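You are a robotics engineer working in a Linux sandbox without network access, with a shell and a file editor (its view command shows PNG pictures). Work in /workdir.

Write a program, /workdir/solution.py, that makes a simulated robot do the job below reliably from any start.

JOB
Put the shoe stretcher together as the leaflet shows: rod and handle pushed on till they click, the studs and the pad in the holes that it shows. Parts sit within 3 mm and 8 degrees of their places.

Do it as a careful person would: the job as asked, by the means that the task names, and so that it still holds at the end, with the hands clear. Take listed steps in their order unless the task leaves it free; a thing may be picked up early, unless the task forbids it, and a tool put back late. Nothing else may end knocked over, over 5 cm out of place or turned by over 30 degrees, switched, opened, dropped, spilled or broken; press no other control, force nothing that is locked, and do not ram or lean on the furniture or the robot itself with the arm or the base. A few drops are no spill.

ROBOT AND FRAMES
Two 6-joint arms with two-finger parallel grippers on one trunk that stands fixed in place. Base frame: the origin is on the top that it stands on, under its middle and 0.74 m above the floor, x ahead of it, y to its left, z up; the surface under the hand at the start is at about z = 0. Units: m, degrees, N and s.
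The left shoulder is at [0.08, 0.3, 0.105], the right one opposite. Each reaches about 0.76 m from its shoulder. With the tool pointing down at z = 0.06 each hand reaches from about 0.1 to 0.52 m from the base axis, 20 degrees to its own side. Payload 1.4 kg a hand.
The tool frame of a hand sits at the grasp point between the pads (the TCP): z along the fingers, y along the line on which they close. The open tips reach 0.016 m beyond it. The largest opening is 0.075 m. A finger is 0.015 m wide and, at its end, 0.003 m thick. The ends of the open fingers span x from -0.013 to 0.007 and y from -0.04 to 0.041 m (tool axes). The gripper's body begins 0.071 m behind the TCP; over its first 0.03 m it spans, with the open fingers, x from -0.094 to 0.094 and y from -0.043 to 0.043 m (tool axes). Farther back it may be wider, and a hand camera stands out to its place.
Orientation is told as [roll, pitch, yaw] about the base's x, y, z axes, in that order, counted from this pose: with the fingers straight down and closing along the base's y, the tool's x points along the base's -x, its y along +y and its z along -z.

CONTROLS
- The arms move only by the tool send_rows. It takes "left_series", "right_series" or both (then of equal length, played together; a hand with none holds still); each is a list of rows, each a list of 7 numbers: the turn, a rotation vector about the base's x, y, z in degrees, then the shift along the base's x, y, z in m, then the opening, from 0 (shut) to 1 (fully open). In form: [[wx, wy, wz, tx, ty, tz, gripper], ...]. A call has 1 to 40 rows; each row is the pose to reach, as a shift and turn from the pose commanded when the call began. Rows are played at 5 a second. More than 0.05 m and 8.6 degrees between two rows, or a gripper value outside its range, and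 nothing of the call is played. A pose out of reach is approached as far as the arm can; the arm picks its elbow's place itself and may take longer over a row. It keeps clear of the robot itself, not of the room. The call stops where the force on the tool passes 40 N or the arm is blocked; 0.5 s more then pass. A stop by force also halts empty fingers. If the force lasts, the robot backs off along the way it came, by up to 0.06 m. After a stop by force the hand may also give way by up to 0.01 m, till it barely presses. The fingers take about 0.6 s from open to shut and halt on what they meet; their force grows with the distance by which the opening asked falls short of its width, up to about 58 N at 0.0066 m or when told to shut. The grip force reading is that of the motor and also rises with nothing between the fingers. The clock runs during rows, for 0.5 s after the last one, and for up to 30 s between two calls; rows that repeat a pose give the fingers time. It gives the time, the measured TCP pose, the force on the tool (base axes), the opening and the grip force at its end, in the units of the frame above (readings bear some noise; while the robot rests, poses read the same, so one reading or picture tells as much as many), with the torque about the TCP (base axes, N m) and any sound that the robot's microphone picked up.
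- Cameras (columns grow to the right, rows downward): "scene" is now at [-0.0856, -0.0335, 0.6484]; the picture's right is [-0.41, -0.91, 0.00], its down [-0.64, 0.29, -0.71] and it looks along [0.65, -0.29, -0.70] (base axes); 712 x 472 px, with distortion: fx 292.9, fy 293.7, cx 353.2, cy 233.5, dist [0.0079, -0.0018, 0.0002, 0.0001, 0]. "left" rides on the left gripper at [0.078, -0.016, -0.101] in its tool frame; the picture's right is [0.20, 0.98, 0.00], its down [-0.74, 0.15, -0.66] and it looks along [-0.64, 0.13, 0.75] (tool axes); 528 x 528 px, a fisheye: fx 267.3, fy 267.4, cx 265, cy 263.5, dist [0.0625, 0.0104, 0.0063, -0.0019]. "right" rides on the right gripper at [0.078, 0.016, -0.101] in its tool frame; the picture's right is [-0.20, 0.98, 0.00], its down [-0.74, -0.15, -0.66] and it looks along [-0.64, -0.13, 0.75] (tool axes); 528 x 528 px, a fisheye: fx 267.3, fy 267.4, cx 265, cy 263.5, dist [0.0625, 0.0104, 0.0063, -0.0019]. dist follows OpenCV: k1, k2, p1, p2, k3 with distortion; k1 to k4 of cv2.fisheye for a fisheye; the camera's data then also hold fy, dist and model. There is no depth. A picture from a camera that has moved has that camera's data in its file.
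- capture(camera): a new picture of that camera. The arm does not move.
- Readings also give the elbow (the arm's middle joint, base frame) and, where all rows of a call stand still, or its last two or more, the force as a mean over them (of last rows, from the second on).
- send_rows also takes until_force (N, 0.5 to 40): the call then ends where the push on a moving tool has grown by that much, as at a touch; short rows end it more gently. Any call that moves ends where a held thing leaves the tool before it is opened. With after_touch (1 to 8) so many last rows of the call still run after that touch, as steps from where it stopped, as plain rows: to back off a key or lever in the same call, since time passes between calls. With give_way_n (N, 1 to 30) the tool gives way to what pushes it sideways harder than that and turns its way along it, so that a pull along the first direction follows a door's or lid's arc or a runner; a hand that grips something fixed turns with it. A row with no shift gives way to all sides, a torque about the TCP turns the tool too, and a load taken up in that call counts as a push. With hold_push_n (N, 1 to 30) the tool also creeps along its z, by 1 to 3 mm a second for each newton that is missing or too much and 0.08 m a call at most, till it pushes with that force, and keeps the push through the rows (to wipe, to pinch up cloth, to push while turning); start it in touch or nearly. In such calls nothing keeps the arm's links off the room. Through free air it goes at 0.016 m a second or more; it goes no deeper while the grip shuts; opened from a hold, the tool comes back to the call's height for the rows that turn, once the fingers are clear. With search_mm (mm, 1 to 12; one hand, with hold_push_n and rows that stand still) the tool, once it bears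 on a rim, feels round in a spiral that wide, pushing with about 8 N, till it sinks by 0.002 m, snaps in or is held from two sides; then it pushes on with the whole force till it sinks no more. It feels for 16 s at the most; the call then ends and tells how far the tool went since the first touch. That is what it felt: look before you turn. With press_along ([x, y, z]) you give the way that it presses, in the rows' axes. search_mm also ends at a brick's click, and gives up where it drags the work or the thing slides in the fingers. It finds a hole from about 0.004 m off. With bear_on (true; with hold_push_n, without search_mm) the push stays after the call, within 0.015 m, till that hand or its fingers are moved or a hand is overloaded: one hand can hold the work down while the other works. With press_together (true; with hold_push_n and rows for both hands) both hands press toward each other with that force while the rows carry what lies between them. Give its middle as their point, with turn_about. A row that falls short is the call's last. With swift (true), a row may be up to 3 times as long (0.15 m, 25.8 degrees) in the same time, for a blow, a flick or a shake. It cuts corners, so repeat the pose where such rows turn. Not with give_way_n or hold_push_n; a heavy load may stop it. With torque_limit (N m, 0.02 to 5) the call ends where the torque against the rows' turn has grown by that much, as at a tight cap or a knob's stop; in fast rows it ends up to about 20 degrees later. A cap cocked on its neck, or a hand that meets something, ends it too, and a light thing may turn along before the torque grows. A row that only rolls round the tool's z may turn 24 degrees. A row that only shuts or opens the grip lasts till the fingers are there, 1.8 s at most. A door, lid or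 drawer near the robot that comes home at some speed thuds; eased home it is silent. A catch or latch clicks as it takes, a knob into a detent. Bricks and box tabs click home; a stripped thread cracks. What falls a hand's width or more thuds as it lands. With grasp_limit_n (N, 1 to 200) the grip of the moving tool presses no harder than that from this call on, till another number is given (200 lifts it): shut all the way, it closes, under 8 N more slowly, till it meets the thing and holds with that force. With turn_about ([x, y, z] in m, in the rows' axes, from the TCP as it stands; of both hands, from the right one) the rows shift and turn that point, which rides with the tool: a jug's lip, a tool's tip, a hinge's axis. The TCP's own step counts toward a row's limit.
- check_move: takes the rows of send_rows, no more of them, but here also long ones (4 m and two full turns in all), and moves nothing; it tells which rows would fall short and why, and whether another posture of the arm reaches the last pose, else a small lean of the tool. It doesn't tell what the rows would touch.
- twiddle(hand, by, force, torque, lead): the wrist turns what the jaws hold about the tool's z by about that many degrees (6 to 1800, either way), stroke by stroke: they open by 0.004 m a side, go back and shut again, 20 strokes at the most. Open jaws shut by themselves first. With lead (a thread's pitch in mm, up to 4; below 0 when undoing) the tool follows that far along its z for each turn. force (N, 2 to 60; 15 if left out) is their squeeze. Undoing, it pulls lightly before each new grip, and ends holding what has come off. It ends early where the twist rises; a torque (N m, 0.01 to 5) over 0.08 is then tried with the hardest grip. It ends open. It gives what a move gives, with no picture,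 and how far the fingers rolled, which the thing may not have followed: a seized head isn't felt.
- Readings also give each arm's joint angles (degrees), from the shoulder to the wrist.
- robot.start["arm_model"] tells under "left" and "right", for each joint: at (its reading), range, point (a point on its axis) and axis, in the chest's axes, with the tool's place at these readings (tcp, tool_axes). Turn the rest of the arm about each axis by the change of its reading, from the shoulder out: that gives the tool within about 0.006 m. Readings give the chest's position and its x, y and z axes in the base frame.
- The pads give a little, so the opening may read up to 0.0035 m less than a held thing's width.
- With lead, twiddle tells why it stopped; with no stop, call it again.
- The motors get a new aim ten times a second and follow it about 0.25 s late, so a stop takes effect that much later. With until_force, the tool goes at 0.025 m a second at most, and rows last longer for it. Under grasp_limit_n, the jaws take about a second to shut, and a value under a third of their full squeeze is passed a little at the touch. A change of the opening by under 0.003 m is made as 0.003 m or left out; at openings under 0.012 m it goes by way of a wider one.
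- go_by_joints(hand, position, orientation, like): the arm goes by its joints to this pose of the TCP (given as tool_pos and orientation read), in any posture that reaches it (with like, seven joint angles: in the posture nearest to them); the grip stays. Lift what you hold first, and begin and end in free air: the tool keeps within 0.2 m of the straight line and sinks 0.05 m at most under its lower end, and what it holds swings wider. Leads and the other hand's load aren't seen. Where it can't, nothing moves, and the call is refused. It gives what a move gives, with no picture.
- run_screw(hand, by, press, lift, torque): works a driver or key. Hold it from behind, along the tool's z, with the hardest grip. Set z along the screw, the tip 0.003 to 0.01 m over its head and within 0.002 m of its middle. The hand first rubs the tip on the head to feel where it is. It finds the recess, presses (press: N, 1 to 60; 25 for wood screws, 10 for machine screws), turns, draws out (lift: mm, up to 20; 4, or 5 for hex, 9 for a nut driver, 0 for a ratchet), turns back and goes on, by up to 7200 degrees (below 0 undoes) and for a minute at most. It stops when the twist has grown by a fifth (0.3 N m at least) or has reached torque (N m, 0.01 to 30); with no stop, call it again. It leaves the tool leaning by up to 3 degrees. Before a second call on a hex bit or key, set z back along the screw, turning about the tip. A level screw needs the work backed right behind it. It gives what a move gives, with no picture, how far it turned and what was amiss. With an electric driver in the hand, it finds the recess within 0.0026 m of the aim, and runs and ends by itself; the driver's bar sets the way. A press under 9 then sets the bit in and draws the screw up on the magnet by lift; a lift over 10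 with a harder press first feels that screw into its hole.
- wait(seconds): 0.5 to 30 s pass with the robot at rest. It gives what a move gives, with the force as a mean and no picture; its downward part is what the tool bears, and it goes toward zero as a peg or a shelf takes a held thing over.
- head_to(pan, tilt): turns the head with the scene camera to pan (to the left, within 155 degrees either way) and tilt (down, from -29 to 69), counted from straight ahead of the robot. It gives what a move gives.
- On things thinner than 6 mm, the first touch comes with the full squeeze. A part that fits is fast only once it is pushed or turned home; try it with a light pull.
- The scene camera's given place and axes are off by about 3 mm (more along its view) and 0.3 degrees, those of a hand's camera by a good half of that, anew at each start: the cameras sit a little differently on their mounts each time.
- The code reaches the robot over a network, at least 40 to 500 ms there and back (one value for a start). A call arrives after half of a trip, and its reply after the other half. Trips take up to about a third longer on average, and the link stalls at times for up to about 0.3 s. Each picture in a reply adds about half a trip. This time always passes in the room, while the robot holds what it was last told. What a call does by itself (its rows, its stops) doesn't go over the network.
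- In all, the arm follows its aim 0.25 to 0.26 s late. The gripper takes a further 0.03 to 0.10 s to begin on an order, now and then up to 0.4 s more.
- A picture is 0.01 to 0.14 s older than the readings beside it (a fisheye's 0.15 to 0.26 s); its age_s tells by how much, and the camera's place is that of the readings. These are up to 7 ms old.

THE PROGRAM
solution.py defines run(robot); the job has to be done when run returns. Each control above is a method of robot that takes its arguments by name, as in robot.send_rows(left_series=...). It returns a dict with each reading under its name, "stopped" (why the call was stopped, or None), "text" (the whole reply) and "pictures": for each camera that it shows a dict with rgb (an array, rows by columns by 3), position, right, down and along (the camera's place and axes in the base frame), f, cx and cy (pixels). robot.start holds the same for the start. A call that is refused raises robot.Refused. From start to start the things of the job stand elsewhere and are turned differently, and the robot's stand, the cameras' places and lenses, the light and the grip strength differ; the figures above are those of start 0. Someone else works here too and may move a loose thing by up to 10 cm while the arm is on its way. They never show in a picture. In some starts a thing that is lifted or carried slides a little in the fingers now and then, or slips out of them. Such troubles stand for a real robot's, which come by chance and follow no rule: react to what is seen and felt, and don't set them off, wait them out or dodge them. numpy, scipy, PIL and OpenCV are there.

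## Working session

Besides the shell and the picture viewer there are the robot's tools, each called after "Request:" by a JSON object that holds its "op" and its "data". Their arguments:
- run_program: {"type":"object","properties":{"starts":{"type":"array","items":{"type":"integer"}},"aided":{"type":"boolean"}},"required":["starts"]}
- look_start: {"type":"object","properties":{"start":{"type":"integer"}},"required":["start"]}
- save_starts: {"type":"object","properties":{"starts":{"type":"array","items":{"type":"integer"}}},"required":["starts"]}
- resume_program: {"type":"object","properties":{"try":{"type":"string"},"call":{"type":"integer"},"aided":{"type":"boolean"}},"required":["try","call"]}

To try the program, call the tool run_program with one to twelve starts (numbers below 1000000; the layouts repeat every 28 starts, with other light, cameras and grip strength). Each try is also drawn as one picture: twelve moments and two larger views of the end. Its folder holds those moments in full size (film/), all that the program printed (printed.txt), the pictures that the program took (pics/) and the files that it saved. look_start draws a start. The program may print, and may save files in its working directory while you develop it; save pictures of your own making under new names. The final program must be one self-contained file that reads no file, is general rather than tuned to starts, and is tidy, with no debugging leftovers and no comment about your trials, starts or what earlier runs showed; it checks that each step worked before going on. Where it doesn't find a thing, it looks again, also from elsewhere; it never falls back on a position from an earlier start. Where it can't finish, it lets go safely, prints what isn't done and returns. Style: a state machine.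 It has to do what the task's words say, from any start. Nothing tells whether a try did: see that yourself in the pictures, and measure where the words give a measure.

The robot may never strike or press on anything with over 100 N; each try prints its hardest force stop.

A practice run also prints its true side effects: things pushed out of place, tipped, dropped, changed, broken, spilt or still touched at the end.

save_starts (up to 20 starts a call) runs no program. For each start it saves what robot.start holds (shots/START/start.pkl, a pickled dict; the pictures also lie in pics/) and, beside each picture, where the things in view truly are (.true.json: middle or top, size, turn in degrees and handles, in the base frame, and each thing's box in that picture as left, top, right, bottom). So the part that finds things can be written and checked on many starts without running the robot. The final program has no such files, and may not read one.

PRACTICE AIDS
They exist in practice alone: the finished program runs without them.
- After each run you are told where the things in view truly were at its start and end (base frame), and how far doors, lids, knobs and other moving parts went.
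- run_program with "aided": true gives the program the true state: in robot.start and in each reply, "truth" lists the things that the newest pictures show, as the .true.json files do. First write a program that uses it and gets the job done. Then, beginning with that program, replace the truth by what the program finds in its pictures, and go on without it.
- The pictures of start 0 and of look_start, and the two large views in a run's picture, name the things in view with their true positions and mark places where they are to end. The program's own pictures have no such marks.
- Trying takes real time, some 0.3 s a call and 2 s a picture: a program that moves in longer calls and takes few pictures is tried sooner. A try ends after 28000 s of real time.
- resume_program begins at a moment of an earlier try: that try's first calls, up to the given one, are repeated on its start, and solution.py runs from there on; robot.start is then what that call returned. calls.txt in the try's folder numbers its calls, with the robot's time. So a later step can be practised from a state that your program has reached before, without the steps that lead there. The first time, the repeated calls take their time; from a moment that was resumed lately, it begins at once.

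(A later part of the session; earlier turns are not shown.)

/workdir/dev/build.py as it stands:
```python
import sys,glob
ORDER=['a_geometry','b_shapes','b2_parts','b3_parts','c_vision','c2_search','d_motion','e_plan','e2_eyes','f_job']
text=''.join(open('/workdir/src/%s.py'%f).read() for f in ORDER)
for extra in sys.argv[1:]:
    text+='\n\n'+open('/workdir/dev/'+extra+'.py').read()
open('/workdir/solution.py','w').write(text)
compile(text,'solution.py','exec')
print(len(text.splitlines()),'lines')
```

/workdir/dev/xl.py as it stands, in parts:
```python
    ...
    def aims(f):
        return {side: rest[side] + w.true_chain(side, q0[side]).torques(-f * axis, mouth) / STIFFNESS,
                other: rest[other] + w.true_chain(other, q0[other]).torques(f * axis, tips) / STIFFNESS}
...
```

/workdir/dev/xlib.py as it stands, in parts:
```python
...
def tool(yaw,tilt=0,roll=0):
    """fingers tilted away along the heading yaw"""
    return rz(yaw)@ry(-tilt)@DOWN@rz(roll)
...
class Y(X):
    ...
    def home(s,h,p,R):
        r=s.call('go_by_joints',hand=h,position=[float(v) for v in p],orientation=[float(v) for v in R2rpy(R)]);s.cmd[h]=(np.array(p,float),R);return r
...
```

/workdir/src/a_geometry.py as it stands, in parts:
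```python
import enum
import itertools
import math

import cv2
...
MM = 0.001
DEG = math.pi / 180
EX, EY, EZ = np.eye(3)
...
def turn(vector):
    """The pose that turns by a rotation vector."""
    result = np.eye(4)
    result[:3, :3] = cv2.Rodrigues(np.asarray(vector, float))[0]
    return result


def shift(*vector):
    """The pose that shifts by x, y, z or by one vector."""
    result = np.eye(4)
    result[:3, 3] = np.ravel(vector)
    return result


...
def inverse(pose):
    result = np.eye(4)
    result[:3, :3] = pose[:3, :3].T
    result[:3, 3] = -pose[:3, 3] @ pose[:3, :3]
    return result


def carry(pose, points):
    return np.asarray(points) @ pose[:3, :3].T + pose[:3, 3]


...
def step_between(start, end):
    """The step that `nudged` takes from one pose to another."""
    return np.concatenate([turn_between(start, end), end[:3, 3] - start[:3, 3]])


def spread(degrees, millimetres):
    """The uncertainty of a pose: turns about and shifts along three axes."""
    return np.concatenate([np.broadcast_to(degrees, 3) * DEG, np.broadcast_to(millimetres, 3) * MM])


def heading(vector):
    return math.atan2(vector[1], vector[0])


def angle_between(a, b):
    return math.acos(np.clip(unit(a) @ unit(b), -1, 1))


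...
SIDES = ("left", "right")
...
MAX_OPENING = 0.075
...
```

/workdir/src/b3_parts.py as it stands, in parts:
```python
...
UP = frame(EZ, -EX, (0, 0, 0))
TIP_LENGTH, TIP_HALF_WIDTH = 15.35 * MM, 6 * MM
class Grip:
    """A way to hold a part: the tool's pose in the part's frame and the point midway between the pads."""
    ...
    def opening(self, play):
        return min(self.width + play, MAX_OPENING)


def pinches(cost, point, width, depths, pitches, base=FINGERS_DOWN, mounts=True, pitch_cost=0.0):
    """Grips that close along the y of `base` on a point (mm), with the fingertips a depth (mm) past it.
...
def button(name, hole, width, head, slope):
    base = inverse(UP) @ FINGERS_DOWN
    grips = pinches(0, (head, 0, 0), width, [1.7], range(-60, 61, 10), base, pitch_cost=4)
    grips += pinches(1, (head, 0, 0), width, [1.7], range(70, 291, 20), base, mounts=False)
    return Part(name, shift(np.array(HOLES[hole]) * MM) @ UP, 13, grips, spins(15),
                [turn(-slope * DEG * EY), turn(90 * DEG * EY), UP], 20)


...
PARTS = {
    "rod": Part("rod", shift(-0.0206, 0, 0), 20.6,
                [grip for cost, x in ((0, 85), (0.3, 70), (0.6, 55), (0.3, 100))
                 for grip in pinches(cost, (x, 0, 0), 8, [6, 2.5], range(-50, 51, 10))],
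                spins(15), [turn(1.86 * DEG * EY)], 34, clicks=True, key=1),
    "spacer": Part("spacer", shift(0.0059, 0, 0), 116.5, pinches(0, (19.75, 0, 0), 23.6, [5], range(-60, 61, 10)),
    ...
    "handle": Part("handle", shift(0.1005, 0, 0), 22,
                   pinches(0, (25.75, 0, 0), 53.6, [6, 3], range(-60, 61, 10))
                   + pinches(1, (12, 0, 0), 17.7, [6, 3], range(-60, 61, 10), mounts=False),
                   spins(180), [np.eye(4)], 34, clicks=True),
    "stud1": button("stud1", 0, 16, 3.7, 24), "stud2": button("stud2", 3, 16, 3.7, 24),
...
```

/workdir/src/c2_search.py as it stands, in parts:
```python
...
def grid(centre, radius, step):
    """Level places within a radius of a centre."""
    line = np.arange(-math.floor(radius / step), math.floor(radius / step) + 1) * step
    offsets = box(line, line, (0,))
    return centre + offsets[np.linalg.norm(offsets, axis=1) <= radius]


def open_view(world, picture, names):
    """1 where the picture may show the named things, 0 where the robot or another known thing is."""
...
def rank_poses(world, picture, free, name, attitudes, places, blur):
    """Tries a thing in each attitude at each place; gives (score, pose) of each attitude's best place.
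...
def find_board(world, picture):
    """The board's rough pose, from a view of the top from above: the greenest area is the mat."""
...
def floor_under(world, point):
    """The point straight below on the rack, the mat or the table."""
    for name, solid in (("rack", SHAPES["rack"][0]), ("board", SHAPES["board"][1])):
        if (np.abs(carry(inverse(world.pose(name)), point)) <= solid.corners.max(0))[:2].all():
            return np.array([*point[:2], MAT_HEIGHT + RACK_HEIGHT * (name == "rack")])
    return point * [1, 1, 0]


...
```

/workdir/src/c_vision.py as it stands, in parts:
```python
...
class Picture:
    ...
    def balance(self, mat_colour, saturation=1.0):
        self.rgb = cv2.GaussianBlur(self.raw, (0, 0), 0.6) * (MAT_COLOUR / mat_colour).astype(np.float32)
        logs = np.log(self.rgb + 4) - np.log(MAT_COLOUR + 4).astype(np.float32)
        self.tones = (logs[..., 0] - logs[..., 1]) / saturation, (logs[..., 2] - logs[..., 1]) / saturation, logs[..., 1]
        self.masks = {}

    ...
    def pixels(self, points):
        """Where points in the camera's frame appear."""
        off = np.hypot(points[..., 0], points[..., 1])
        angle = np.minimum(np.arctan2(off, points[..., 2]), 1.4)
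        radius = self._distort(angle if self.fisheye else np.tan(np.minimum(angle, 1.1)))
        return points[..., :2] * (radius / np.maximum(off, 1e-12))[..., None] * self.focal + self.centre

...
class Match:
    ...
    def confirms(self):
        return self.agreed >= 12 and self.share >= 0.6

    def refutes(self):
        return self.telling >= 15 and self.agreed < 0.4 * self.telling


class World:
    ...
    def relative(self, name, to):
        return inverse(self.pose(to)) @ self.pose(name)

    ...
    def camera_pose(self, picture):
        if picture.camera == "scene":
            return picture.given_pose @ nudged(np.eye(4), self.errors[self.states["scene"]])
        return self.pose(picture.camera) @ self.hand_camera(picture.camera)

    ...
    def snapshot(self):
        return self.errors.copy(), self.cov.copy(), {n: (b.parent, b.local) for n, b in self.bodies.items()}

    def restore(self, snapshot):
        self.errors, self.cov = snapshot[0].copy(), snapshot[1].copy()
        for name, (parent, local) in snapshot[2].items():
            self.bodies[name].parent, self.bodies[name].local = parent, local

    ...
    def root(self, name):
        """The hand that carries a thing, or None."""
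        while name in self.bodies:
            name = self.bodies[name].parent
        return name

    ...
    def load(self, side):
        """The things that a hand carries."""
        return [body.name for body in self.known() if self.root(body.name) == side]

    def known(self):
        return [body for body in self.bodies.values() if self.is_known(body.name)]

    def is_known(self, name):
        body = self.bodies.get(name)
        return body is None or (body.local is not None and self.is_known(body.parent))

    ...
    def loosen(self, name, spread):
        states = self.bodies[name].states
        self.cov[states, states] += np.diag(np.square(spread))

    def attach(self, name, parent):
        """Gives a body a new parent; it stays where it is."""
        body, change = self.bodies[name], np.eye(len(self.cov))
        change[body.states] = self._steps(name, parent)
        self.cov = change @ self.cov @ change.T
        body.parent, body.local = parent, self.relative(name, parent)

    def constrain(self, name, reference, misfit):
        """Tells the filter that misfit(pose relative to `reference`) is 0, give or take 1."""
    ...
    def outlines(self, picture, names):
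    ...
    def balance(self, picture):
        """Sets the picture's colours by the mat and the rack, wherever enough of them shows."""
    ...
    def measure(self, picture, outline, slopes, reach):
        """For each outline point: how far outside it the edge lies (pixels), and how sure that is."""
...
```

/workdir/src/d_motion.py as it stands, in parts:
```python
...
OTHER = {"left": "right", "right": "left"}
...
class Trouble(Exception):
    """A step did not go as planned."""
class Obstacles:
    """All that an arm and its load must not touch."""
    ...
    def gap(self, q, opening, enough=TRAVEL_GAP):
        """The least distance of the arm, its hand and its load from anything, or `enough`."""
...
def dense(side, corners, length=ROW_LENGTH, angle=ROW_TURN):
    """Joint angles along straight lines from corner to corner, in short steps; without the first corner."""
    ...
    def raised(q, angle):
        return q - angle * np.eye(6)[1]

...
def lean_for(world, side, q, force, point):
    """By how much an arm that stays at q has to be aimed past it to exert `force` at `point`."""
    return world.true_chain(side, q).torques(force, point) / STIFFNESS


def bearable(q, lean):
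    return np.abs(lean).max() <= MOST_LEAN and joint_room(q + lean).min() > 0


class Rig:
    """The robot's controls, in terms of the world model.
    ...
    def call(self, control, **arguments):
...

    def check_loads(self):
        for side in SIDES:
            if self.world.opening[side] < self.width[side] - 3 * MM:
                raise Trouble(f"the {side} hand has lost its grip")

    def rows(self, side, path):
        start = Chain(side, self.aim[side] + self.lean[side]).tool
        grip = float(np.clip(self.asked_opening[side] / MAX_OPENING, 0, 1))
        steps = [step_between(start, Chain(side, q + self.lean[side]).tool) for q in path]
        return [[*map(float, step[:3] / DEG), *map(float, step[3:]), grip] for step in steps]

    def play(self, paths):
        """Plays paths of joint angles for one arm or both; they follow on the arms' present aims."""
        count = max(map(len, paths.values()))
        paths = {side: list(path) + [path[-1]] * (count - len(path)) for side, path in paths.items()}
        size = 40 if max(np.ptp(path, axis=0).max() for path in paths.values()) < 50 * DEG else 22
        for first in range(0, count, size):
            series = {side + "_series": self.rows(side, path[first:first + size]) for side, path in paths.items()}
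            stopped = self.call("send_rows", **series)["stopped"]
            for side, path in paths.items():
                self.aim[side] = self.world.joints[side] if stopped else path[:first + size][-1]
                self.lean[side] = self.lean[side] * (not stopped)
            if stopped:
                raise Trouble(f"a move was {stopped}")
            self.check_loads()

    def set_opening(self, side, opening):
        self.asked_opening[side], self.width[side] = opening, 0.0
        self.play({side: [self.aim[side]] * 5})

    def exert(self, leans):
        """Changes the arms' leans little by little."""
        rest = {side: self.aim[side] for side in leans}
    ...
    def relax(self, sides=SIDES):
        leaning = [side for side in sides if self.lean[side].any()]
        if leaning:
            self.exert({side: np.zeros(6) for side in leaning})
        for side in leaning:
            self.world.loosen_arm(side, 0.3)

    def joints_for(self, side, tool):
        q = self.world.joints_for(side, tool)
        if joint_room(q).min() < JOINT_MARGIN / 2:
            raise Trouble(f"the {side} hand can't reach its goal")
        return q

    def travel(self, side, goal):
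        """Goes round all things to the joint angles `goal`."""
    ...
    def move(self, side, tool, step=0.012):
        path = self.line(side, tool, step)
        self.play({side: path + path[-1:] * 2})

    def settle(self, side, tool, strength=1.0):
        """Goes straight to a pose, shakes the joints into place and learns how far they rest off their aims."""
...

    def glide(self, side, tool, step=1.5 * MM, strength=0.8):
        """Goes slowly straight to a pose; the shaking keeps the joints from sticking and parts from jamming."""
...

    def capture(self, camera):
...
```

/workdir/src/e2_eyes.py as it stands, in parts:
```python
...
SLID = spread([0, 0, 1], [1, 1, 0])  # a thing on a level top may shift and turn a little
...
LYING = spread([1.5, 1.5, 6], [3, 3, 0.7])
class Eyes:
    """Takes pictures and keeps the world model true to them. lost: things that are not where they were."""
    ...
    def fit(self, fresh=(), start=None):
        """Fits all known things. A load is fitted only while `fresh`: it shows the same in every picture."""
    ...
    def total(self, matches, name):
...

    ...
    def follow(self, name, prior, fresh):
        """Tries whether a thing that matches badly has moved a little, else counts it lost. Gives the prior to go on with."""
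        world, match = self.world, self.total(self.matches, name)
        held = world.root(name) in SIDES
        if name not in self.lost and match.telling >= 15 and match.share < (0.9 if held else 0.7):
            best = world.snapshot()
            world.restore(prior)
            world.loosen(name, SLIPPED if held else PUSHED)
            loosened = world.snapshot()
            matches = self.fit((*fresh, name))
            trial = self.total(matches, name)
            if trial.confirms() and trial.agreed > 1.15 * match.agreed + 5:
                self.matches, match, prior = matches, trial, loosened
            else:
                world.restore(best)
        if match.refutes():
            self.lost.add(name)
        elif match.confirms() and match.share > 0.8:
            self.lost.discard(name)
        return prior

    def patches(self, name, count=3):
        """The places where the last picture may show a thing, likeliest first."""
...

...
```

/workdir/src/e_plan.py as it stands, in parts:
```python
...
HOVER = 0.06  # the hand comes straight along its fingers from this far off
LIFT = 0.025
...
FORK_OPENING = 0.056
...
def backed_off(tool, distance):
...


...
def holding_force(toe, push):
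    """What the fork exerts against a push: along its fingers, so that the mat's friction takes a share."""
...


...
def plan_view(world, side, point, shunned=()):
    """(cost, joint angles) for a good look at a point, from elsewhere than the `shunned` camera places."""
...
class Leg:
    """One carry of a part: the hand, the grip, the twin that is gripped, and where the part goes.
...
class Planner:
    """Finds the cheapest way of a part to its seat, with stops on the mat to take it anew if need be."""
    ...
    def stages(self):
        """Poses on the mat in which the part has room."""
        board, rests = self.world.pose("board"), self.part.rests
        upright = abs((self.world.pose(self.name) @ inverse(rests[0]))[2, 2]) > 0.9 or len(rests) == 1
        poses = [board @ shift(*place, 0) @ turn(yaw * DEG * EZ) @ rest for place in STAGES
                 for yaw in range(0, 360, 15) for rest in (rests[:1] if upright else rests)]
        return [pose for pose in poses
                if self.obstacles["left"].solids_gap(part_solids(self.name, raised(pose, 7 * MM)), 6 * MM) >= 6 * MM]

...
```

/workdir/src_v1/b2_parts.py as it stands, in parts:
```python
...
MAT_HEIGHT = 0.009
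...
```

```bash
cd /workdir && python3 - <<'EOF'
s=open('src/d_motion.py').read()
old=s[s.index("    def play(self, paths):"):s.index("    def set_opening")]
new='''    def play(self, paths):
        """Plays paths of joint angles for one arm or both; they follow on the arms' present aims."""
        count = max(map(len, paths.values()))
        paths = {side: list(path) + [path[-1]] * (count - len(path)) for side, path in paths.items()}
        size = 40 if max(np.ptp(path, axis=0).max() for path in paths.values()) < 50 * DEG else 22
        stopped = self.call("send_rows", **{side + "_series": self.rows(side, path[:size])
                                            for side, path in paths.items()})["stopped"]
        for side, path in paths.items():
            self.aim[side] = self.world.joints[side] - self.lean[side] if stopped else path[:size][-1]
        # A fork that the toe block leaves also counts as a grip that is lost; that is no reason to stop.
        if self.dropper() or (stopped and "left the tool" not in stopped):
            for side in paths if stopped else ():
                self.aim[side], self.lean[side] = self.world.joints[side], np.zeros(6)
            raise Trouble(f"a move was {stopped}" if stopped else "a part has left the fingers")
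        if stopped:
            row = int(re.search(r"row (\\d+)", stopped).group(1)) - 1
            self.play({side: dense(side, [self.aim[side], path[row]], 0.012, 2 * DEG) + path[row:] for side, path in paths.items()})
        elif count > size:
            self.play({side: path[size:] for side, path in paths.items()})

'''
s=s.replace(old,new)
old=s[s.index("    def check_loads(self):"):s.index("    def rows(")]
new='''    def dropper(self):
        """The hand whose fingers have shut on nothing since they took hold, or None."""
        return next((side for side in SIDES if self.world.opening[side] < self.width[side] - 3 * MM), None)

'''
s=s.replace(old,new)
open('src/d_motion.py','w').write(s)
s=open('src/a_geometry.py').read()
s=s.replace("import enum\nimport itertools\nimport math\n","import collections\nimport enum\nimport itertools\nimport math\nimport re\n")
open('src/a_geometry.py','w').write(s)
s=open('src/b3_parts.py').read()
s=s.replace("turn(90 * DEG * EY), UP], 20)","turn(90 * DEG * EY)], 18)")
s=s.replace('''                   pinches(0, (25.75, 0, 0), 53.6, [6, 3], range(-60, 61, 10))
                   + pinches(1, (12, 0, 0), 17.7, [6, 3], range(-60, 61, 10), mounts=False),
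''','''                   pinches(0, (25.75, 0, 0), 53.6, [6, 3], range(-60, 61, 10)),
''')
open('src/b3_parts.py','w').write(s)
s=open('src/e_plan.py').read()
s=s.replace("upright = abs((self.world.pose(self.name) @ inverse(rests[0]))[2, 2]) > 0.9 or len(rests) == 1","upright = (self.world.pose(self.name) @ inverse(rests[0]))[2, 2] > 0.9")
open('src/e_plan.py','w').write(s)
s=open('src/e2_eyes.py').read()
s=s.replace("        if match.refutes():\n","        if match.refutes() and name != \"rack\":\n")
open('src/e2_eyes.py','w').write(s)
EOF
cat > src/f_job.py <<'EOF'


# ---------------------------------------------------------------- the job

ON_RACK = {"rod": shift(-0.086, -0.009, 0.0237), "spacer": shift(0.115, -0.009, 0.0262),
           "handle": shift(0.222, 0.015, 0.0252), "pad": shift(-0.2353, 0.03, 0.0237) @ UP,
           "stud1": shift(-0.1644, -0.03, 0.0237) @ UP, "stud2": shift(-0.2124, -0.03, 0.0237) @ UP,
           "stud3": shift(-0.2604, -0.03, 0.0237) @ UP}
PARKED = {"left": np.array([60, -15, 95, 75, 0, 0]) * DEG, "right": np.array([-60, -15, 95, 75, 0, 0]) * DEG}
LOOKOUTS = [(0.24, 0.06), (0.08, 0.06), (0.15, -0.1), (-0.1, -0.1), (-0.2, 0.08), (0.15, -0.22), (-0.1, -0.22)]
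BEFORE_MOUTH, PROBE = 3.5 * MM, 7 * MM
TRIES = np.array([(0, 0), (0, 1.2), (0, -1.2), (1.2, 0), (-1.2, 0), (0, 2.4), (0, -2.4), (1.6, 1.6), (-1.6, -1.6),
                  (-1.6, 1.6), (1.6, -1.6)]) * MM  # where a mouth is felt for, beside where it is seen
HOME = 2 * MM
MOST_SETBACKS = 10


class State(enum.Enum):
    """Each state is named after the method of Job that does its work and gives the next state."""

    SURVEY = "survey"
    CHOOSE = "choose"
    FIND = "find"
    PLAN = "plan"
    MAKE_ROOM = "make_room"
    TAKE = "take"
    PUT_DOWN = "put_down"
    LINE_UP = "line_up"
    ENGAGE = "engage"
    SEAT = "seat"
    LET_GO = "let_go"
    CHECK = "check"
    RECOVER = "recover"
    FINISH = "finish"
    GIVE_UP = "give_up"
    DONE = "done"


class Job:
    """name: the part in work. leg: its present carry. holder: the hand that backs the toe block."""

    def __init__(self, robot):
        self.rig = Rig(robot)
        self.world, self.eyes = self.rig.world, Eyes(self.rig)
        self.home, self.clicked = set(), set()
        self.name = self.leg = self.holder = self.fork = self.problem = None
        self.misses = 0
        self.setbacks = collections.Counter()

    def run(self):
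        state = State.SURVEY
        while state is not State.DONE:
            state = self.step(state)

    def step(self, state):
        try:
            return getattr(self, state.value)()
        except Trouble as trouble:
            self.problem = str(trouble)
            self.setbacks[self.name] += 1
            return State.RECOVER if self.setbacks[self.name] < MOST_SETBACKS else State.GIVE_UP

    # -- what the states share

    def look(self, side, *needed, fresh=()):
        self.eyes.look(side, fresh)
        for name in needed:
            if name in self.eyes.lost:
                raise Trouble(f"the {name} is not where it was")

    def seat_pose(self, name):
        return self.world.pose("toe") @ PARTS[name].seat

    def off_seat(self, name):
        """Where a part's mouth is, as seen from its seat: x is how far it has yet to go."""
        return carry(inverse(self.seat_pose(name)), self.world.pose(name)[:3, 3])

    def is_engaged(self, name):
        off, askew = self.off_seat(name), angle_between(self.world.pose(name)[:3, 0], self.seat_pose(name)[:3, 0])
        return -0.01 < off[0] < PARTS[name].entry - 4 * MM and np.linalg.norm(off[1:]) < 4 * MM and askew < 12 * DEG

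    def goal(self, distance, aside=(0, 0)):
        """The hand's pose that holds the part a distance before its seat."""
        pose = self.seat_pose(self.name) @ shift(distance, *aside) @ self.leg.goal
        return pose @ inverse(self.world.relative(self.name, self.leg.side))

    def approach(self, side, target, tool, tolerance):
        """Brings the open hand to the pose `tool` in a thing's frame, looking at the thing on the way."""
        rig, world = self.rig, self.world
        planned = world.pose(target) @ tool
        rig.travel(side, rig.joints_for(side, backed_off(planned, HOVER)))
        self.look(side, target)
        if not self.eyes.total(self.eyes.matches, target).confirms():
            self.eyes.lost.add(target)
        for distance in (0.035, 0.018, 0, 0, 0, 0, 0):
            goal = world.pose(target) @ tool
            if target in self.eyes.lost or np.linalg.norm(goal[:3, 3] - planned[:3, 3]) > 0.02:
                raise Trouble(f"the {target} is not where it was")
            if (np.abs(carry(inverse(goal), world.pose(side)[:3, 3])) < tolerance).all():
                return
            rig.settle(side, backed_off(goal, distance), 1.0 if distance else 0.7)
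            self.look(side)
        if np.linalg.norm(carry(inverse(goal), world.pose(side)[:3, 3])) > 4 * MM:
            raise Trouble(f"the {side} hand doesn't get to the {target}")

    def view(self, point, shunned=()):
        """Looks at a point with the hand that can do so best; tells whether one can."""
        plans = [(*plan_view(self.world, side, point, shunned), side) for side in SIDES
                 if side != self.holder and not self.world.load(side)]
        cost, joints, side = min(plans, key=lambda plan: plan[0], default=(math.inf, None, None))
        if joints is not None:
            self.rig.travel(side, joints)
            self.look(side)
        return joints is not None

    def withdraw(self, side, opening, distance=0.04):
        self.rig.set_opening(side, opening)
        self.rig.move(side, backed_off(self.world.pose(side), distance))

    def hold_toe(self, side, fork):
        """Stands a hand's fingers before the toe block's nose, unless they stand there already."""
        rig, world = self.rig, self.world
        if self.holder == side and np.linalg.norm(carry(inverse(self.fork), world.relative(side, "toe")[:3, 3])) < 0.02:
            return
        self.leave_toe()
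        rig.set_opening(side, MAX_OPENING)
        self.approach(side, "toe", fork, 2.5 * MM)
        self.holder, self.fork = side, fork
        rig.set_opening(side, FORK_OPENING)
        rig.glide(side, world.pose("toe") @ shift(0.006, 0, 0) @ fork)
        world.loosen("toe", 2 * SLID)
        self.look(side, "toe")

    def leave_toe(self):
        side, self.holder = self.holder, None
        if side:
            self.rig.relax([side])
            self.rig.set_opening(side, MAX_OPENING)
            self.rig.move(side, raised(backed_off(self.world.pose(side), 0.05), 0.02))
            self.world.loosen("toe", SLID)

    def park(self, side):
        if side == self.holder:
            self.leave_toe()
        if np.abs(self.world.joints[side] - PARKED[side]).max() > 8 * DEG:
            self.rig.travel(side, PARKED[side])

    def holder_lean(self, push):
        side, world = self.holder, self.world
        tips = carry(world.pose(side), TIP_LENGTH * EZ)
        return {side: lean_for(world, side, world.joints[side], holding_force(world.pose("toe"), push), tips)}

    def push(self, side, part):
        """Pushes the part home, ever harder until it clicks, with the other hand against the toe block."""
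        rig, world = self.rig, self.world
        clicks, seat = rig.clicks, self.seat_pose(self.name)
        lean = lean_for(world, side, world.joints[side], -seat[:3, 0], seat[:3, 3])
        for force in np.linspace(0, part.push, 1 + math.ceil(part.push / 3))[1:]:
            leans = {side: force * lean, **(self.holder_lean(force) if part.on_rod else {})}
            if (part.clicks and rig.clicks > clicks) or not all(bearable(world.joints[s], leans[s]) for s in leans):
                break
            rig.exert(leans)
        rig.relax()

    def lay(self, name):
        """Tells the model that a part has left the fingers for a level top."""
        self.world.attach(name, "board")
        self.world.loosen(name, LYING)

    # -- the states

    def survey(self):
        """Finds the board with what is on it and learns how each hand's camera truly looks."""
        rig, world, eyes = self.rig, self.world, self.eyes
        picture = rig.capture("scene")
        board = find_board(world, picture)
        for pan in (-40, 0, 40, -80, 80):
            if board is None:
                rig.call("head_to", pan=pan, tilt=50)
                picture = rig.capture("scene")
                board = find_board(world, picture)
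        if board is None:
            self.problem = "the board is nowhere to be seen"
            return State.GIVE_UP
        world.place("board", None, board, spread([0, 0, 3], [10, 10, 0]))
        world.balance(picture)
        world.place("rack", "board", shift(0, -0.09, 0), 2 * SLID)
        world.place("toe", "board", shift(-0.068, 0.04, 0.024), 3 * SLID)
        for name, pose in ON_RACK.items():
            world.place(name, "rack", pose, spread(0.7, [1, 0.5, 0.4]))
        world.fit(picture, ["board", "rack", "toe"])
        board = world.pose("board")
        attitudes = [turn(EZ * (heading(board[:3, 0]) + yaw * DEG)) for yaw in range(-12, 13, 3)]
        ranked = rank_poses(world, picture, open_view(world, picture, ()), "leaflet", attitudes,
                            grid(carry(board, [0, 0.3, -MAT_HEIGHT]), 0.08, 0.008), 0.012)
        world.place("leaflet", None, ranked[0][1], spread([0, 0, 2], [6, 6, 0]))
        eyes.lost.add("heel")
        eyes.look("scene")
        for side in reversed(SIDES):
            joints = plan_view(world, side, carry(world.pose("toe"), [-0.06, 0, 0]))[1]
            if joints is not None:
                rig.travel(side, joints)
                self.look(side)
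            self.park(side)
        return State.CHOOSE

    def choose(self):
        """Takes up the first step of the leaflet that isn't done."""
        self.name, self.leg = next((name for name in PARTS if name not in self.home), None), None
        if self.eyes.lost & {"toe", "heel", self.name}:
            return State.FIND
        return State.PLAN if self.name else State.FINISH

    def find(self):
        """Looks for a lost thing: where the scene camera suggests, where it was, then all round."""
        world, eyes = self.world, self.eyes
        name = next(name for name in ("toe", "heel", self.name) if name in eyes.lost)
        places = [floor_under(world, world.pose(name)[:3, 3])] if world.is_known(name) else []
        eyes.look("scene")
        hints = eyes.patches(name, 2)
        places = [place for _, place in hints[:1]] + places + [place for _, place in hints[1:]]
        shunned = []
        for place in places + [carry(world.pose("board"), [*spot, 0]) for spot in LOOKOUTS] + places:
            if self.view(place, shunned):
                if name not in eyes.lost or eyes.search(name):
                    return State.CHOOSE
                shunned.append(world.camera_pose(eyes.picture)[:3, 3])
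        for side in SIDES:
            self.park(side)
        raise Trouble(f"the {name} is nowhere to be seen")

    def plan(self):
        world, name = self.world, self.name
        engaged = self.is_engaged(name)
        planner = Planner(world, name, engaged)
        self.leg = planner.first_leg()
        if self.leg is None:
            self.problem = f"the {name} is out of reach"
            return State.GIVE_UP
        self.leg.fork = planner.forks[self.leg.side]
        body = world.bodies[name]
        if engaged:
            body.local = PARTS[name].seat @ shift(self.off_seat(name)[0], 0, 0) @ self.leg.goal
        else:
            body.local = body.local @ self.leg.twin
        return State.MAKE_ROOM

    def make_room(self):
        """Has the other hand back the toe block if the part goes on the rod, else keep away."""
        side, other = self.leg.side, OTHER[self.leg.side]
        if self.holder == side:
            self.leave_toe()
        if self.leg.mounts and PARTS[self.name].on_rod:
            if self.holder != other:
                self.park(side)
            self.hold_toe(other, self.leg.fork)
        elif self.holder != other or not PARTS[self.name].on_rod:
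            self.park(other)
        return State.TAKE

    def take(self):
        rig, world, name, side, grip = self.rig, self.world, self.name, self.leg.side, self.leg.grip
        engaged = self.is_engaged(name)
        rig.set_opening(side, grip.opening(0.018))
        self.approach(side, name, grip.tool, np.array([1.8, 1.8, 1.3]) * MM)
        rig.set_opening(side, 0)
        if not -3.5 * MM < world.opening[side] - grip.width < 0.6 * MM:
            raise Trouble(f"the fingers did not close on the {name}")
        rig.width[side] = world.opening[side]
        world.attach(name, side)
        world.loosen(name, spread([4, 0.7, 4], [0.4, 2, 0.4]))
        closing = grip.tool[:3, 1]
        world.constrain(name, side, lambda pose: np.array([carry(pose, grip.point)[1] / (0.2 * MM),
                                                           *(pose[[0, 2], :3] @ closing) / (0.5 * DEG)]))
        self.misses = 0
        if engaged:
            return State.SEAT
        rig.move(side, raised(world.pose(side), 0.03), 0.008)
        world.loosen("rack", SLID)
        world.loosen(name, spread(0.5, 0.2))
        self.look(side, name, fresh=[name])
        return State.LINE_UP if self.leg.mounts else State.PUT_DOWN

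    def put_down(self):
        """Sets the part on the mat, to take it anew."""
        rig, world, name, side = self.rig, self.world, self.name, self.leg.side

        def goal(height):
            return raised(world.pose("board") @ self.leg.goal @ inverse(world.relative(name, side)), height)

        rig.travel(side, rig.joints_for(side, goal(LIFT)))
        self.look(side, name)
        rig.settle(side, goal(6 * MM))
        self.look(side, name)
        rig.glide(side, goal(-1.5 * MM))
        rig.set_opening(side, self.leg.grip.opening(0.018))
        world.place(name, "board", shift(*(world.relative(name, "board") - self.leg.goal)[:2, 3], 0) @ self.leg.goal, LYING)
        rig.move(side, backed_off(world.pose(side), HOVER))
        self.look(side)
        return State.CHOOSE

    def line_up(self):
        """Brings the part's mouth before the place where it goes on, by sight."""
        rig, name, side, part = self.rig, self.name, self.leg.side, PARTS[self.name]
        aside = TRIES[self.misses]
        if np.linalg.norm(self.off_seat(name) - part.entry * EX) > 0.015:
            rig.travel(side, rig.joints_for(side, raised(self.goal(part.entry + 0.015), 0.015)))
            self.look(side, name, "toe")
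            rig.settle(side, self.goal(part.entry + 0.01, aside))
            self.look(side, name, "toe")
        if part.on_rod and not rig.lean[self.holder].any():
            rig.exert(self.holder_lean(0))
        for tolerance in np.array([0.6, 0.7, 0.8, 1.0, 1.2]) * MM:
            rig.settle(side, self.goal(part.entry + BEFORE_MOUTH, aside))
            self.look(side, name, "toe")
            if np.linalg.norm(self.off_seat(name)[1:] - aside) < tolerance:
                break
        return State.ENGAGE

    def engage(self):
        """Feels for the mouth: the part gets a few millimetres on only where it fits."""
        rig, world, name, side, part = self.rig, self.world, self.name, self.leg.side, PARTS[self.name]
        rig.glide(side, self.goal(part.entry - PROBE, TRIES[self.misses]))
        world.loosen("toe", SLID * [1, 1, 1, 3, 1, 1])
        self.look(side, name, "toe")
        if self.is_engaged(name):
            return State.SEAT
        self.misses += 1
        if self.misses == len(TRIES):
            self.misses = 0
            raise Trouble(f"the {name} doesn't go on")
        return State.LINE_UP

    def seat(self):
        """Slides the part along to its seat and pushes it home."""
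        rig, world, name, side, part = self.rig, self.world, self.name, self.leg.side, PARTS[self.name]
        clicks, left = rig.clicks, self.off_seat(name)[0]
        if part.on_rod and not rig.lean[self.holder].any():
            rig.exert(self.holder_lean(0))
        for distance in np.linspace(left, 0, 2 + int(max(left, 0) / 0.04))[1:]:
            rig.glide(side, self.goal(distance), 2 * MM)
            world.loosen("toe", SLID * [1, 1, 1, 3, 1, 1])
            self.look(side, name, "toe")
        if not (part.clicks and rig.clicks > clicks):
            self.push(side, part)
        if rig.clicks > clicks:
            self.clicked.add(name)
        world.loosen("toe", SLID * [1, 1, 2, 4, 2, 1])
        self.look(side)
        return State.LET_GO

    def let_go(self):
        world, name, part = self.world, self.name, PARTS[self.name]
        self.rig.relax()
        left = 0 if name in self.clicked else max(self.off_seat(name)[0], 0)
        play = np.abs(part.seat[:3, 0]) * (0 if name in self.clicked else 3) + 0.2
        world.place(name, "toe", part.seat @ shift(left, 0, 0) @ self.leg.goal, spread([2, 0.2, 0.2], play))
        self.withdraw(self.leg.side, self.leg.grip.opening(0.008))
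        world.loosen("toe", SLID)
        return State.CHECK

    def check(self):
        """A part is home if it is seen at its seat and, where it has to, has clicked."""
        name = self.name
        self.look(self.leg.side, "toe")
        if self.eyes.matches[name].refutes():
            self.lay(name)
            self.eyes.lost.add(name)
            raise Trouble(f"the {name} is not on its seat")
        if self.off_seat(name)[0] > HOME or (PARTS[name].clicks and name not in self.clicked):
            raise Trouble(f"the {name} has not gone home")
        self.home.add(name)
        return State.CHOOSE

    def recover(self):
        """Gets both hands free and clear after a setback."""
        rig, world = self.rig, self.world
        rig.relax()
        for side in SIDES:
            for name in world.load(side):
                if side != rig.dropper() and name not in self.eyes.lost and self.setbacks[name] % 3:
                    return State.PUT_DOWN if not self.leg.mounts else State.SEAT if self.is_engaged(name) else State.LINE_UP
                self.lay(name)
                self.eyes.lost.add(name)
            if side != self.holder and Obstacles(world, side).gap(world.joints[side], MAX_OPENING, 0.01) < 0.01:
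                self.withdraw(side, min(max(world.opening[side], rig.width[side]) + 0.016, MAX_OPENING))
            elif side != self.holder and rig.asked_opening[side] == 0:
                rig.set_opening(side, MAX_OPENING)
        return State.CHOOSE if world.is_known("leaflet") else State.SURVEY

    def finish(self):
        """Clears the hands and measures once more where the parts sit."""
        self.leave_toe()
        for side in SIDES:
            self.park(side)
        print("The shoe stretcher is put together.")
        return State.DONE

    def give_up(self):
        print(f"Not done: {', '.join(name for name in PARTS if name not in self.home)} ({self.problem}).")
        return State.DONE


def run(robot):
    Job(robot).run()
EOF
cat > dev/hooks.py <<'EOF'
# ---- dev hooks
import pickle, time, os, sys, traceback
np.set_printoptions(suppress=True, linewidth=200, precision=1)
DEV = dict(n=0, calls=0, truth=[], save=True, t0=time.time(), stop=None)
TRUE_NAME = dict(toe='toe block', heel='heel block', rod='stretcher rod', spacer='spacer', handle='handle', pad='instep pad', stud1='stud', stud2='stud', stud3='stud', rack='rack')
CENTRE = dict(toe=(-.076, 0, -.002), heel=(.0273, 0, -.001), rod=(.0715, 0, 0), spacer=(.02, 0, 0), handle=(.0165, 0, 0), pad=(-.0005, 0, 0), stud1=(-.001, 0, 0), stud2=(-.001, 0, 0), stud3=(-.001, 0, 0), rack=(0, 0, .012))
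def true_thing(w, name):
    c = carry(w.pose(name), CENTRE[name])
    t = [x for x in DEV['truth'] if TRUE_NAME[name] in x['name']]
    return c, (min(t, key=lambda x: np.linalg.norm(np.array(x['centre']) - c)) if t else None)
def truth_err(w, name):
    if not w.is_known(name): return ''
    c, t = true_thing(w, name)
    if t is None: return ''
    return 'err%s' % ((c - t['centre']) @ w.pose('toe')[:3, :3] * 1e3)
def overlay(w, pic, k=2):
    im = cv2.resize(np.ascontiguousarray(pic.raw[..., ::-1].astype(np.uint8)), None, fx=k, fy=k, interpolation=cv2.INTER_CUBIC)
    cam = w.camera_pose(pic)
    for o in w.outlines(pic, [b.name for b in w.known()] + ['left', 'right']):
        off, sure = w.measure(pic, o, np.zeros((len(o.points), len(w.cov))), 2.5)
        for p, a, s in zip(pic.pixels(carry(inverse(cam), o.points)), off, sure):
            cv2.circle(im, tuple(int(round(v * k + (k - 1) / 2)) for v in p), 1 if k > 1 else 0, (0, 255, 0) if s > 0 and abs(a) < 1 else (0, 255, 255) if s > 0 else (255, 128, 0) if s < 0 else (0, 0, 255), -1)
    return im[::-1, ::-1] if pic.fisheye else im
class Spy:
    def __init__(s, robot):
        s.r = robot; s.start = robot.start; s.Refused = robot.Refused
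        DEV['truth'] = robot.start.get('truth', [])
    def __getattr__(s, name):
        def f(**k):
            DEV['calls'] += 1
            r = getattr(s.r, name)(**k)
            if r.get('truth'): DEV['truth'] = r['truth']
            if name != 'capture':
                DEV['reply'] = r
                odd = [l for l in r['text'].splitlines() if not l.startswith(('clock', 'left_', 'right_', 'chest', 'head', 'truth', 'left joints allow', 'right joints allow'))]
                if odd: print('   [%d] %s !! %s' % (DEV['calls'], name, ' | '.join(odd)[:300]))
            else: DEV['last_capture'] = r
            return r
        return f
def dump_look(eyes, before, tag=''):
    w = eyes.world; job = DEV['job']
    DEV['n'] += 1
    extra = ''
    if job.name and w.is_known(job.name):
        name = job.name
        extra = '| %s %s toe %s' % (name, truth_err(w, name), truth_err(w, 'toe'))
        if job.leg is not None and np.linalg.norm(job.off_seat(name)[1:]) < .04:
            rel = inverse(job.seat_pose(name)) @ w.pose(name)
            extra += ' off%s tilt%s toe@%s %.1f' % (rel[:3, 3] / MM, rel[1:3, 0] / DEG, w.relative('toe', 'board')[:2, 3] / MM, heading(w.relative('toe', 'board')[:3, 0]) / DEG)
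        elif job.leg is not None and w.root(name) is None:
            extra += ' miss%s' % (carry(inverse(w.pose(name) @ job.leg.grip.tool), w.pose(job.leg.side)[:3, 3]) / MM)
    print('  %s%d [%d] %s' % (tag, DEV['n'], DEV['calls'], eyes.picture.camera[0]), ' '.join('%s %.2f/%d' % (n, v.share, v.telling) for n, v in eyes.matches.items() if v.telling > 9 and (v.share < .8 or n == job.name)), 'LOST%s' % sorted(eyes.lost) if eyes.lost else '', extra)
    if DEV['save']:
        cv2.imwrite('o%03d.jpg' % DEV['n'], overlay(w, eyes.picture), [1, 85])
        pickle.dump(dict(before=before, after=w.snapshot(), joints=dict(w.joints), mount=w.mount, camera=eyes.picture.camera, reply=DEV['last_capture'], lost=set(eyes.lost), name=job.name), open('p%03d.pkl' % DEV['n'], 'wb'))
def state_before(w):
    return pickle.dumps((w.snapshot(), dict(w.joints), dict(w.opening), dict(w.colours)))
_look = Eyes.look
def look(self, camera, *a, **k):
    before = state_before(self.world)
    r = _look(self, camera, *a, **k)
    dump_look(self, before, 'look ' if r else 'BADlook ')
    return r
Eyes.look = look
_search = Eyes.search
def search(self, name):
    before = state_before(self.world)
    r = _search(self, name)
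    dump_look(self, before, 'search %s %s %s ' % (name, r, truth_err(self.world, name)))
    return r
Eyes.search = search
_follow = Eyes.follow
def follow(self, name, prior, *a):
    old = self.world.bodies[name].local
    r = _follow(self, name, prior, *a)
    if r is not prior: print('   followed', name, step_between(old, self.world.bodies[name].local) / ([DEG] * 3 + [MM] * 3))
    return r
Eyes.follow = follow
_exert = Rig.exert
def exert(self, leans):
    w = self.world; t0 = {s: w.pose(s) for s in leans}
    _exert(self, leans)
    R = DEV['job'].seat_pose(DEV['job'].name)[:3, :3]
    print('   exert', *[x for s in leans for x in (s[0], '%.0fdeg' % (np.abs(leans[s]).max() / DEG), (w.pose(s)[:3, 3] - t0[s][:3, 3]) @ R / MM, 'F', np.array(DEV['reply'][s + '_ft_force']) @ R)])
Rig.exert = exert
_first = Planner.first_leg
def first_leg(self):
    leg = _first(self); w = self.world
    print('   plan cost %.1f' % self.cost)
    for tb, pl, h in self.entries or []:
        side, g = self.holds[h]; rel = inverse(w.pose('board')) @ tb.poses[pl]; tool = tb.poses[pl] @ g.tool
        print('     ', side, 'c %.1f g %.1f' % (tb.costs[pl, h], g.cost), g.point / MM, 'tilt %.0f' % (math.acos(-tool[2, 2]) / DEG), 'q', np.round(w.joints_for(side, tool) / DEG).astype(int), 'at', rel[:2, 3] / MM, 'yaw %.0f' % (heading(rel[:3, 0]) / DEG))
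    return leg
Planner.first_leg = first_leg
_step = Job.step
def step(self, state):
    DEV['job'] = self
    checkpoint(self, state)
    print('%s %s [call %d, %.0f s, clock %.0f]' % (state.name, self.name, DEV['calls'], time.time() - DEV['t0'], DEV.get('reply', {}).get('clock', 0)), flush=True)
    if DEV['stop'] and DEV['stop'](self, state): return State.DONE
    n = sum(self.setbacks.values())
    r = _step(self, state)
    if sum(self.setbacks.values()) > n: print('  TROUBLE', self.problem)
    if state is State.TAKE and self.leg: print('   closed %.1f for %.1f' % (self.rig.width[self.leg.side] / MM, self.leg.grip.width / MM))
    return r
Job.step = step
def checkpoint(job, st):
    w = job.world
    own = {k: v for k, v in job.__dict__.items() if k not in ('rig', 'world', 'eyes', 'leg')}
    leg = job.leg and dict(job.leg.__dict__, grip=job.leg.grip.__dict__)
    state = dict(snap=w.snapshot(), world={k: v for k, v in w.__dict__.items() if k not in ('bodies', 'errors', 'cov')}, rig={k: v for k, v in job.rig.__dict__.items() if k not in ('robot', 'world')},
                 job=own, leg=leg, lost=job.eyes.lost, calls=DEV['calls'], n=DEV['n'], state=st.name)
    pickle.dump(state, open('ck%03d_%s.pkl' % (DEV['calls'], st.name), 'wb'))
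def restored(robot, path):
    state = pickle.load(open(path, 'rb'))
    first = pickle.load(open('/workdir/shots/0/start.pkl', 'rb'))
    spy = Spy(robot); spy.start = first
    job = Job(spy); w = job.world
    w.restore(state['snap']); w.__dict__.update(state['world'])
    job.rig.__dict__.update(state['rig']); job.__dict__.update(state['job']); job.eyes.lost = state['lost']
    if state['leg']:
        job.leg = Leg.__new__(Leg); job.leg.__dict__.update(state['leg'])
        job.leg.grip = Grip.__new__(Grip); job.leg.grip.__dict__.update(state['leg']['grip'])
    DEV.update(calls=state['calls'], n=state['n'], job=job)
    return job, State[state['state']]
def run(robot):
    if os.path.exists('/workdir/dev/RESUME') and robot.start.get('clock', 1) > 0:
        job, state = restored(robot, open('/workdir/dev/RESUME').read().strip())
    else:
        job, state = Job(Spy(robot)), State.SURVEY
    while state is not State.DONE:
        state = job.step(state)
EOF
python3 dev/build.py hooks
```

```text
2152 lines
```

Request:
{"op": "run_program", "data": {"starts": [6], "aided": true}}

```text
start 6: the program ran to its end; ended at 1862 s after 538 calls; force stops 1, the hardest at 44 N; side effects: ss board is still touched; ss toe is still touched; picture: runs/020_start6/film.png
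truly, at the start (base frame, m): stretcher toe block middle [0.351, -0.082, 0.031], turned 127.0 degrees; length spacer middle [0.45, -0.378, 0.035], turned -45.0 degrees; stretcher heel block middle [0.65, -0.306, 0.032], turned 9.0 degrees; bunion stud middle [0.156, -0.113, 0.032], turned -45.0 degrees; bunion stud middle [0.19, -0.147, 0.032], turned -45.0 degrees; bunion stud middle [0.223, -0.181, 0.032], turned -45.0 degrees; instep pad middle [0.216, -0.088, 0.032], turned -45.0 degrees; stretcher rod middle [0.344, -0.272, 0.033], turned -135.0 degrees; parts rack middle [0.361, -0.276, 0.021], turned -45.0 degrees; shoe stretcher project board middle [0.424, -0.212, 0.005], turned -45.0 degrees; shoe stretcher leaflet middle [0.611, -0.002, 0.133], turned -45.0 degrees
truly, at the end (base frame, m): stretcher toe block middle [0.347, -0.077, 0.031], turned 133.0 degrees; length spacer middle [0.418, -0.152, 0.032], turned -46.0 degrees; stretcher heel block middle [0.49, -0.229, 0.032], turned -48.0 degrees; bunion stud middle [0.158, -0.115, 0.032], turned -45.0 degrees; bunion stud middle [0.192, -0.149, 0.032], turned -45.0 degrees; bunion stud middle [0.226, -0.183, 0.032], turned -45.0 degrees; instep pad middle [0.218, -0.09, 0.032], turned -45.0 degrees; stretcher rod middle [0.434, -0.169, 0.033], turned 44.0 degrees; stretcher handle middle [0.542, -0.436, 0.034], turned 46.0 degrees; shoe stretcher project board middle [0.426, -0.215, 0.005], turned -45.0 degrees; parts rack middle [0.363, -0.278, 0.021], turned -45.0 degrees; shoe stretcher leaflet middle [0.611, -0.002, 0.133], turned -45.0 degrees
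yaw -1
MAKE_ROOM heel [call 533, 3619 s, clock 1831]
TAKE heel [call 533, 3619 s, clock 1831]
   [534] send_rows !! stops so far: 1, the hardest at 44 N
  TROUBLE no free way for the right hand
   closed 0.0 for 52.0
RECOVER heel [call 534, 3632 s, clock 1837]
CHOOSE heel [call 534, 3632 s, clock 1837]
PLAN heel [call 534, 3632 s, clock 1837]
   plan cost 0.1
      right c 0.0 g 0.0 [20.  0.  2.] tilt 10 q [16 30 84 62  8 62] at [-37.3  38.3] yaw -1
      right c 0.0 g 0.0 [20.  0.  2.] tilt 10 q [16 30 84 62  8 62] at [-37.3  38.3] yaw -1
MAKE_ROOM heel [call 534, 3632 s, clock 1837]
TAKE heel [call 534, 3632 s, clock 1837]
   [535] send_rows !! stops so far: 1, the hardest at 44 N
  TROUBLE no free way for the right hand
   closed 0.0 for 52.0
RECOVER heel [call 535, 3645 s, clock 1844]
CHOOSE heel [call 535, 3645 s, clock 1844]
PLAN heel [call 535, 3645 s, clock 1844]
   plan cost 0.1
      right c 0.0 g 0.0 [20.  0.  2.] tilt 10 q [16 30 84 62  8 62] at [-37.3  38.3] yaw -1
      right c 0.0 g 0.0 [20.  0.  2.] tilt 10 q [16 30 84 62  8 62] at [-37.3  38.3] yaw -1
MAKE_ROOM heel [call 535, 3645 s, clock 1844]
TAKE heel [call 535, 3645 s, clock 1844]
   [536] send_rows !! stops so far: 1, the hardest at 44 N
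  TROUBLE no free way for the right hand
   closed 0.0 for 52.0
RECOVER heel [call 536, 3656 s, clock 1850]
CHOOSE heel [call 536, 3656 s, clock 1850]
PLAN heel [call 536, 3656 s, clock 1850]
   plan cost 0.1
      right c 0.0 g 0.0 [20.  0.  2.] tilt 10 q [16 30 84 62  8 62] at [-37.3  38.3] yaw -1
      right c 0.0 g 0.0 [20.  0.  2.] tilt 10 q [16 30 84 62  8 62] at [-37.3  38.3] yaw -1
MAKE_ROOM heel [call 536, 3656 s, clock 1850]
TAKE heel [call 536, 3656 s, clock 1850]
   [537] send_rows !! stops so far: 1, the hardest at 44 N
  TROUBLE no free way for the right hand
   closed 0.0 for 52.0
RECOVER heel [call 537, 3668 s, clock 1856]
CHOOSE heel [call 537, 3668 s, clock 1856]
PLAN heel [call 537, 3668 s, clock 1856]
   plan cost 0.1
      right c 0.0 g 0.0 [20.  0.  2.] tilt 10 q [16 30 84 62  8 62] at [-37.3  38.3] yaw -1
      right c 0.0 g 0.0 [20.  0.  2.] tilt 10 q [16 30 84 62  8 62] at [-37.3  38.3] yaw -1
MAKE_ROOM heel [call 537, 3668 s, clock 1856]
TAKE heel [call 537, 3668 s, clock 1856]
   [538] send_rows !! stops so far: 1, the hardest at 44 N
  TROUBLE no free way for the right hand
   closed 0.0 for 52.0
GIVE_UP heel [call 538, 3679 s, clock 1862]
Not done: heel, handle, stud1, stud2, stud3, pad (no free way for the right hand).
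```

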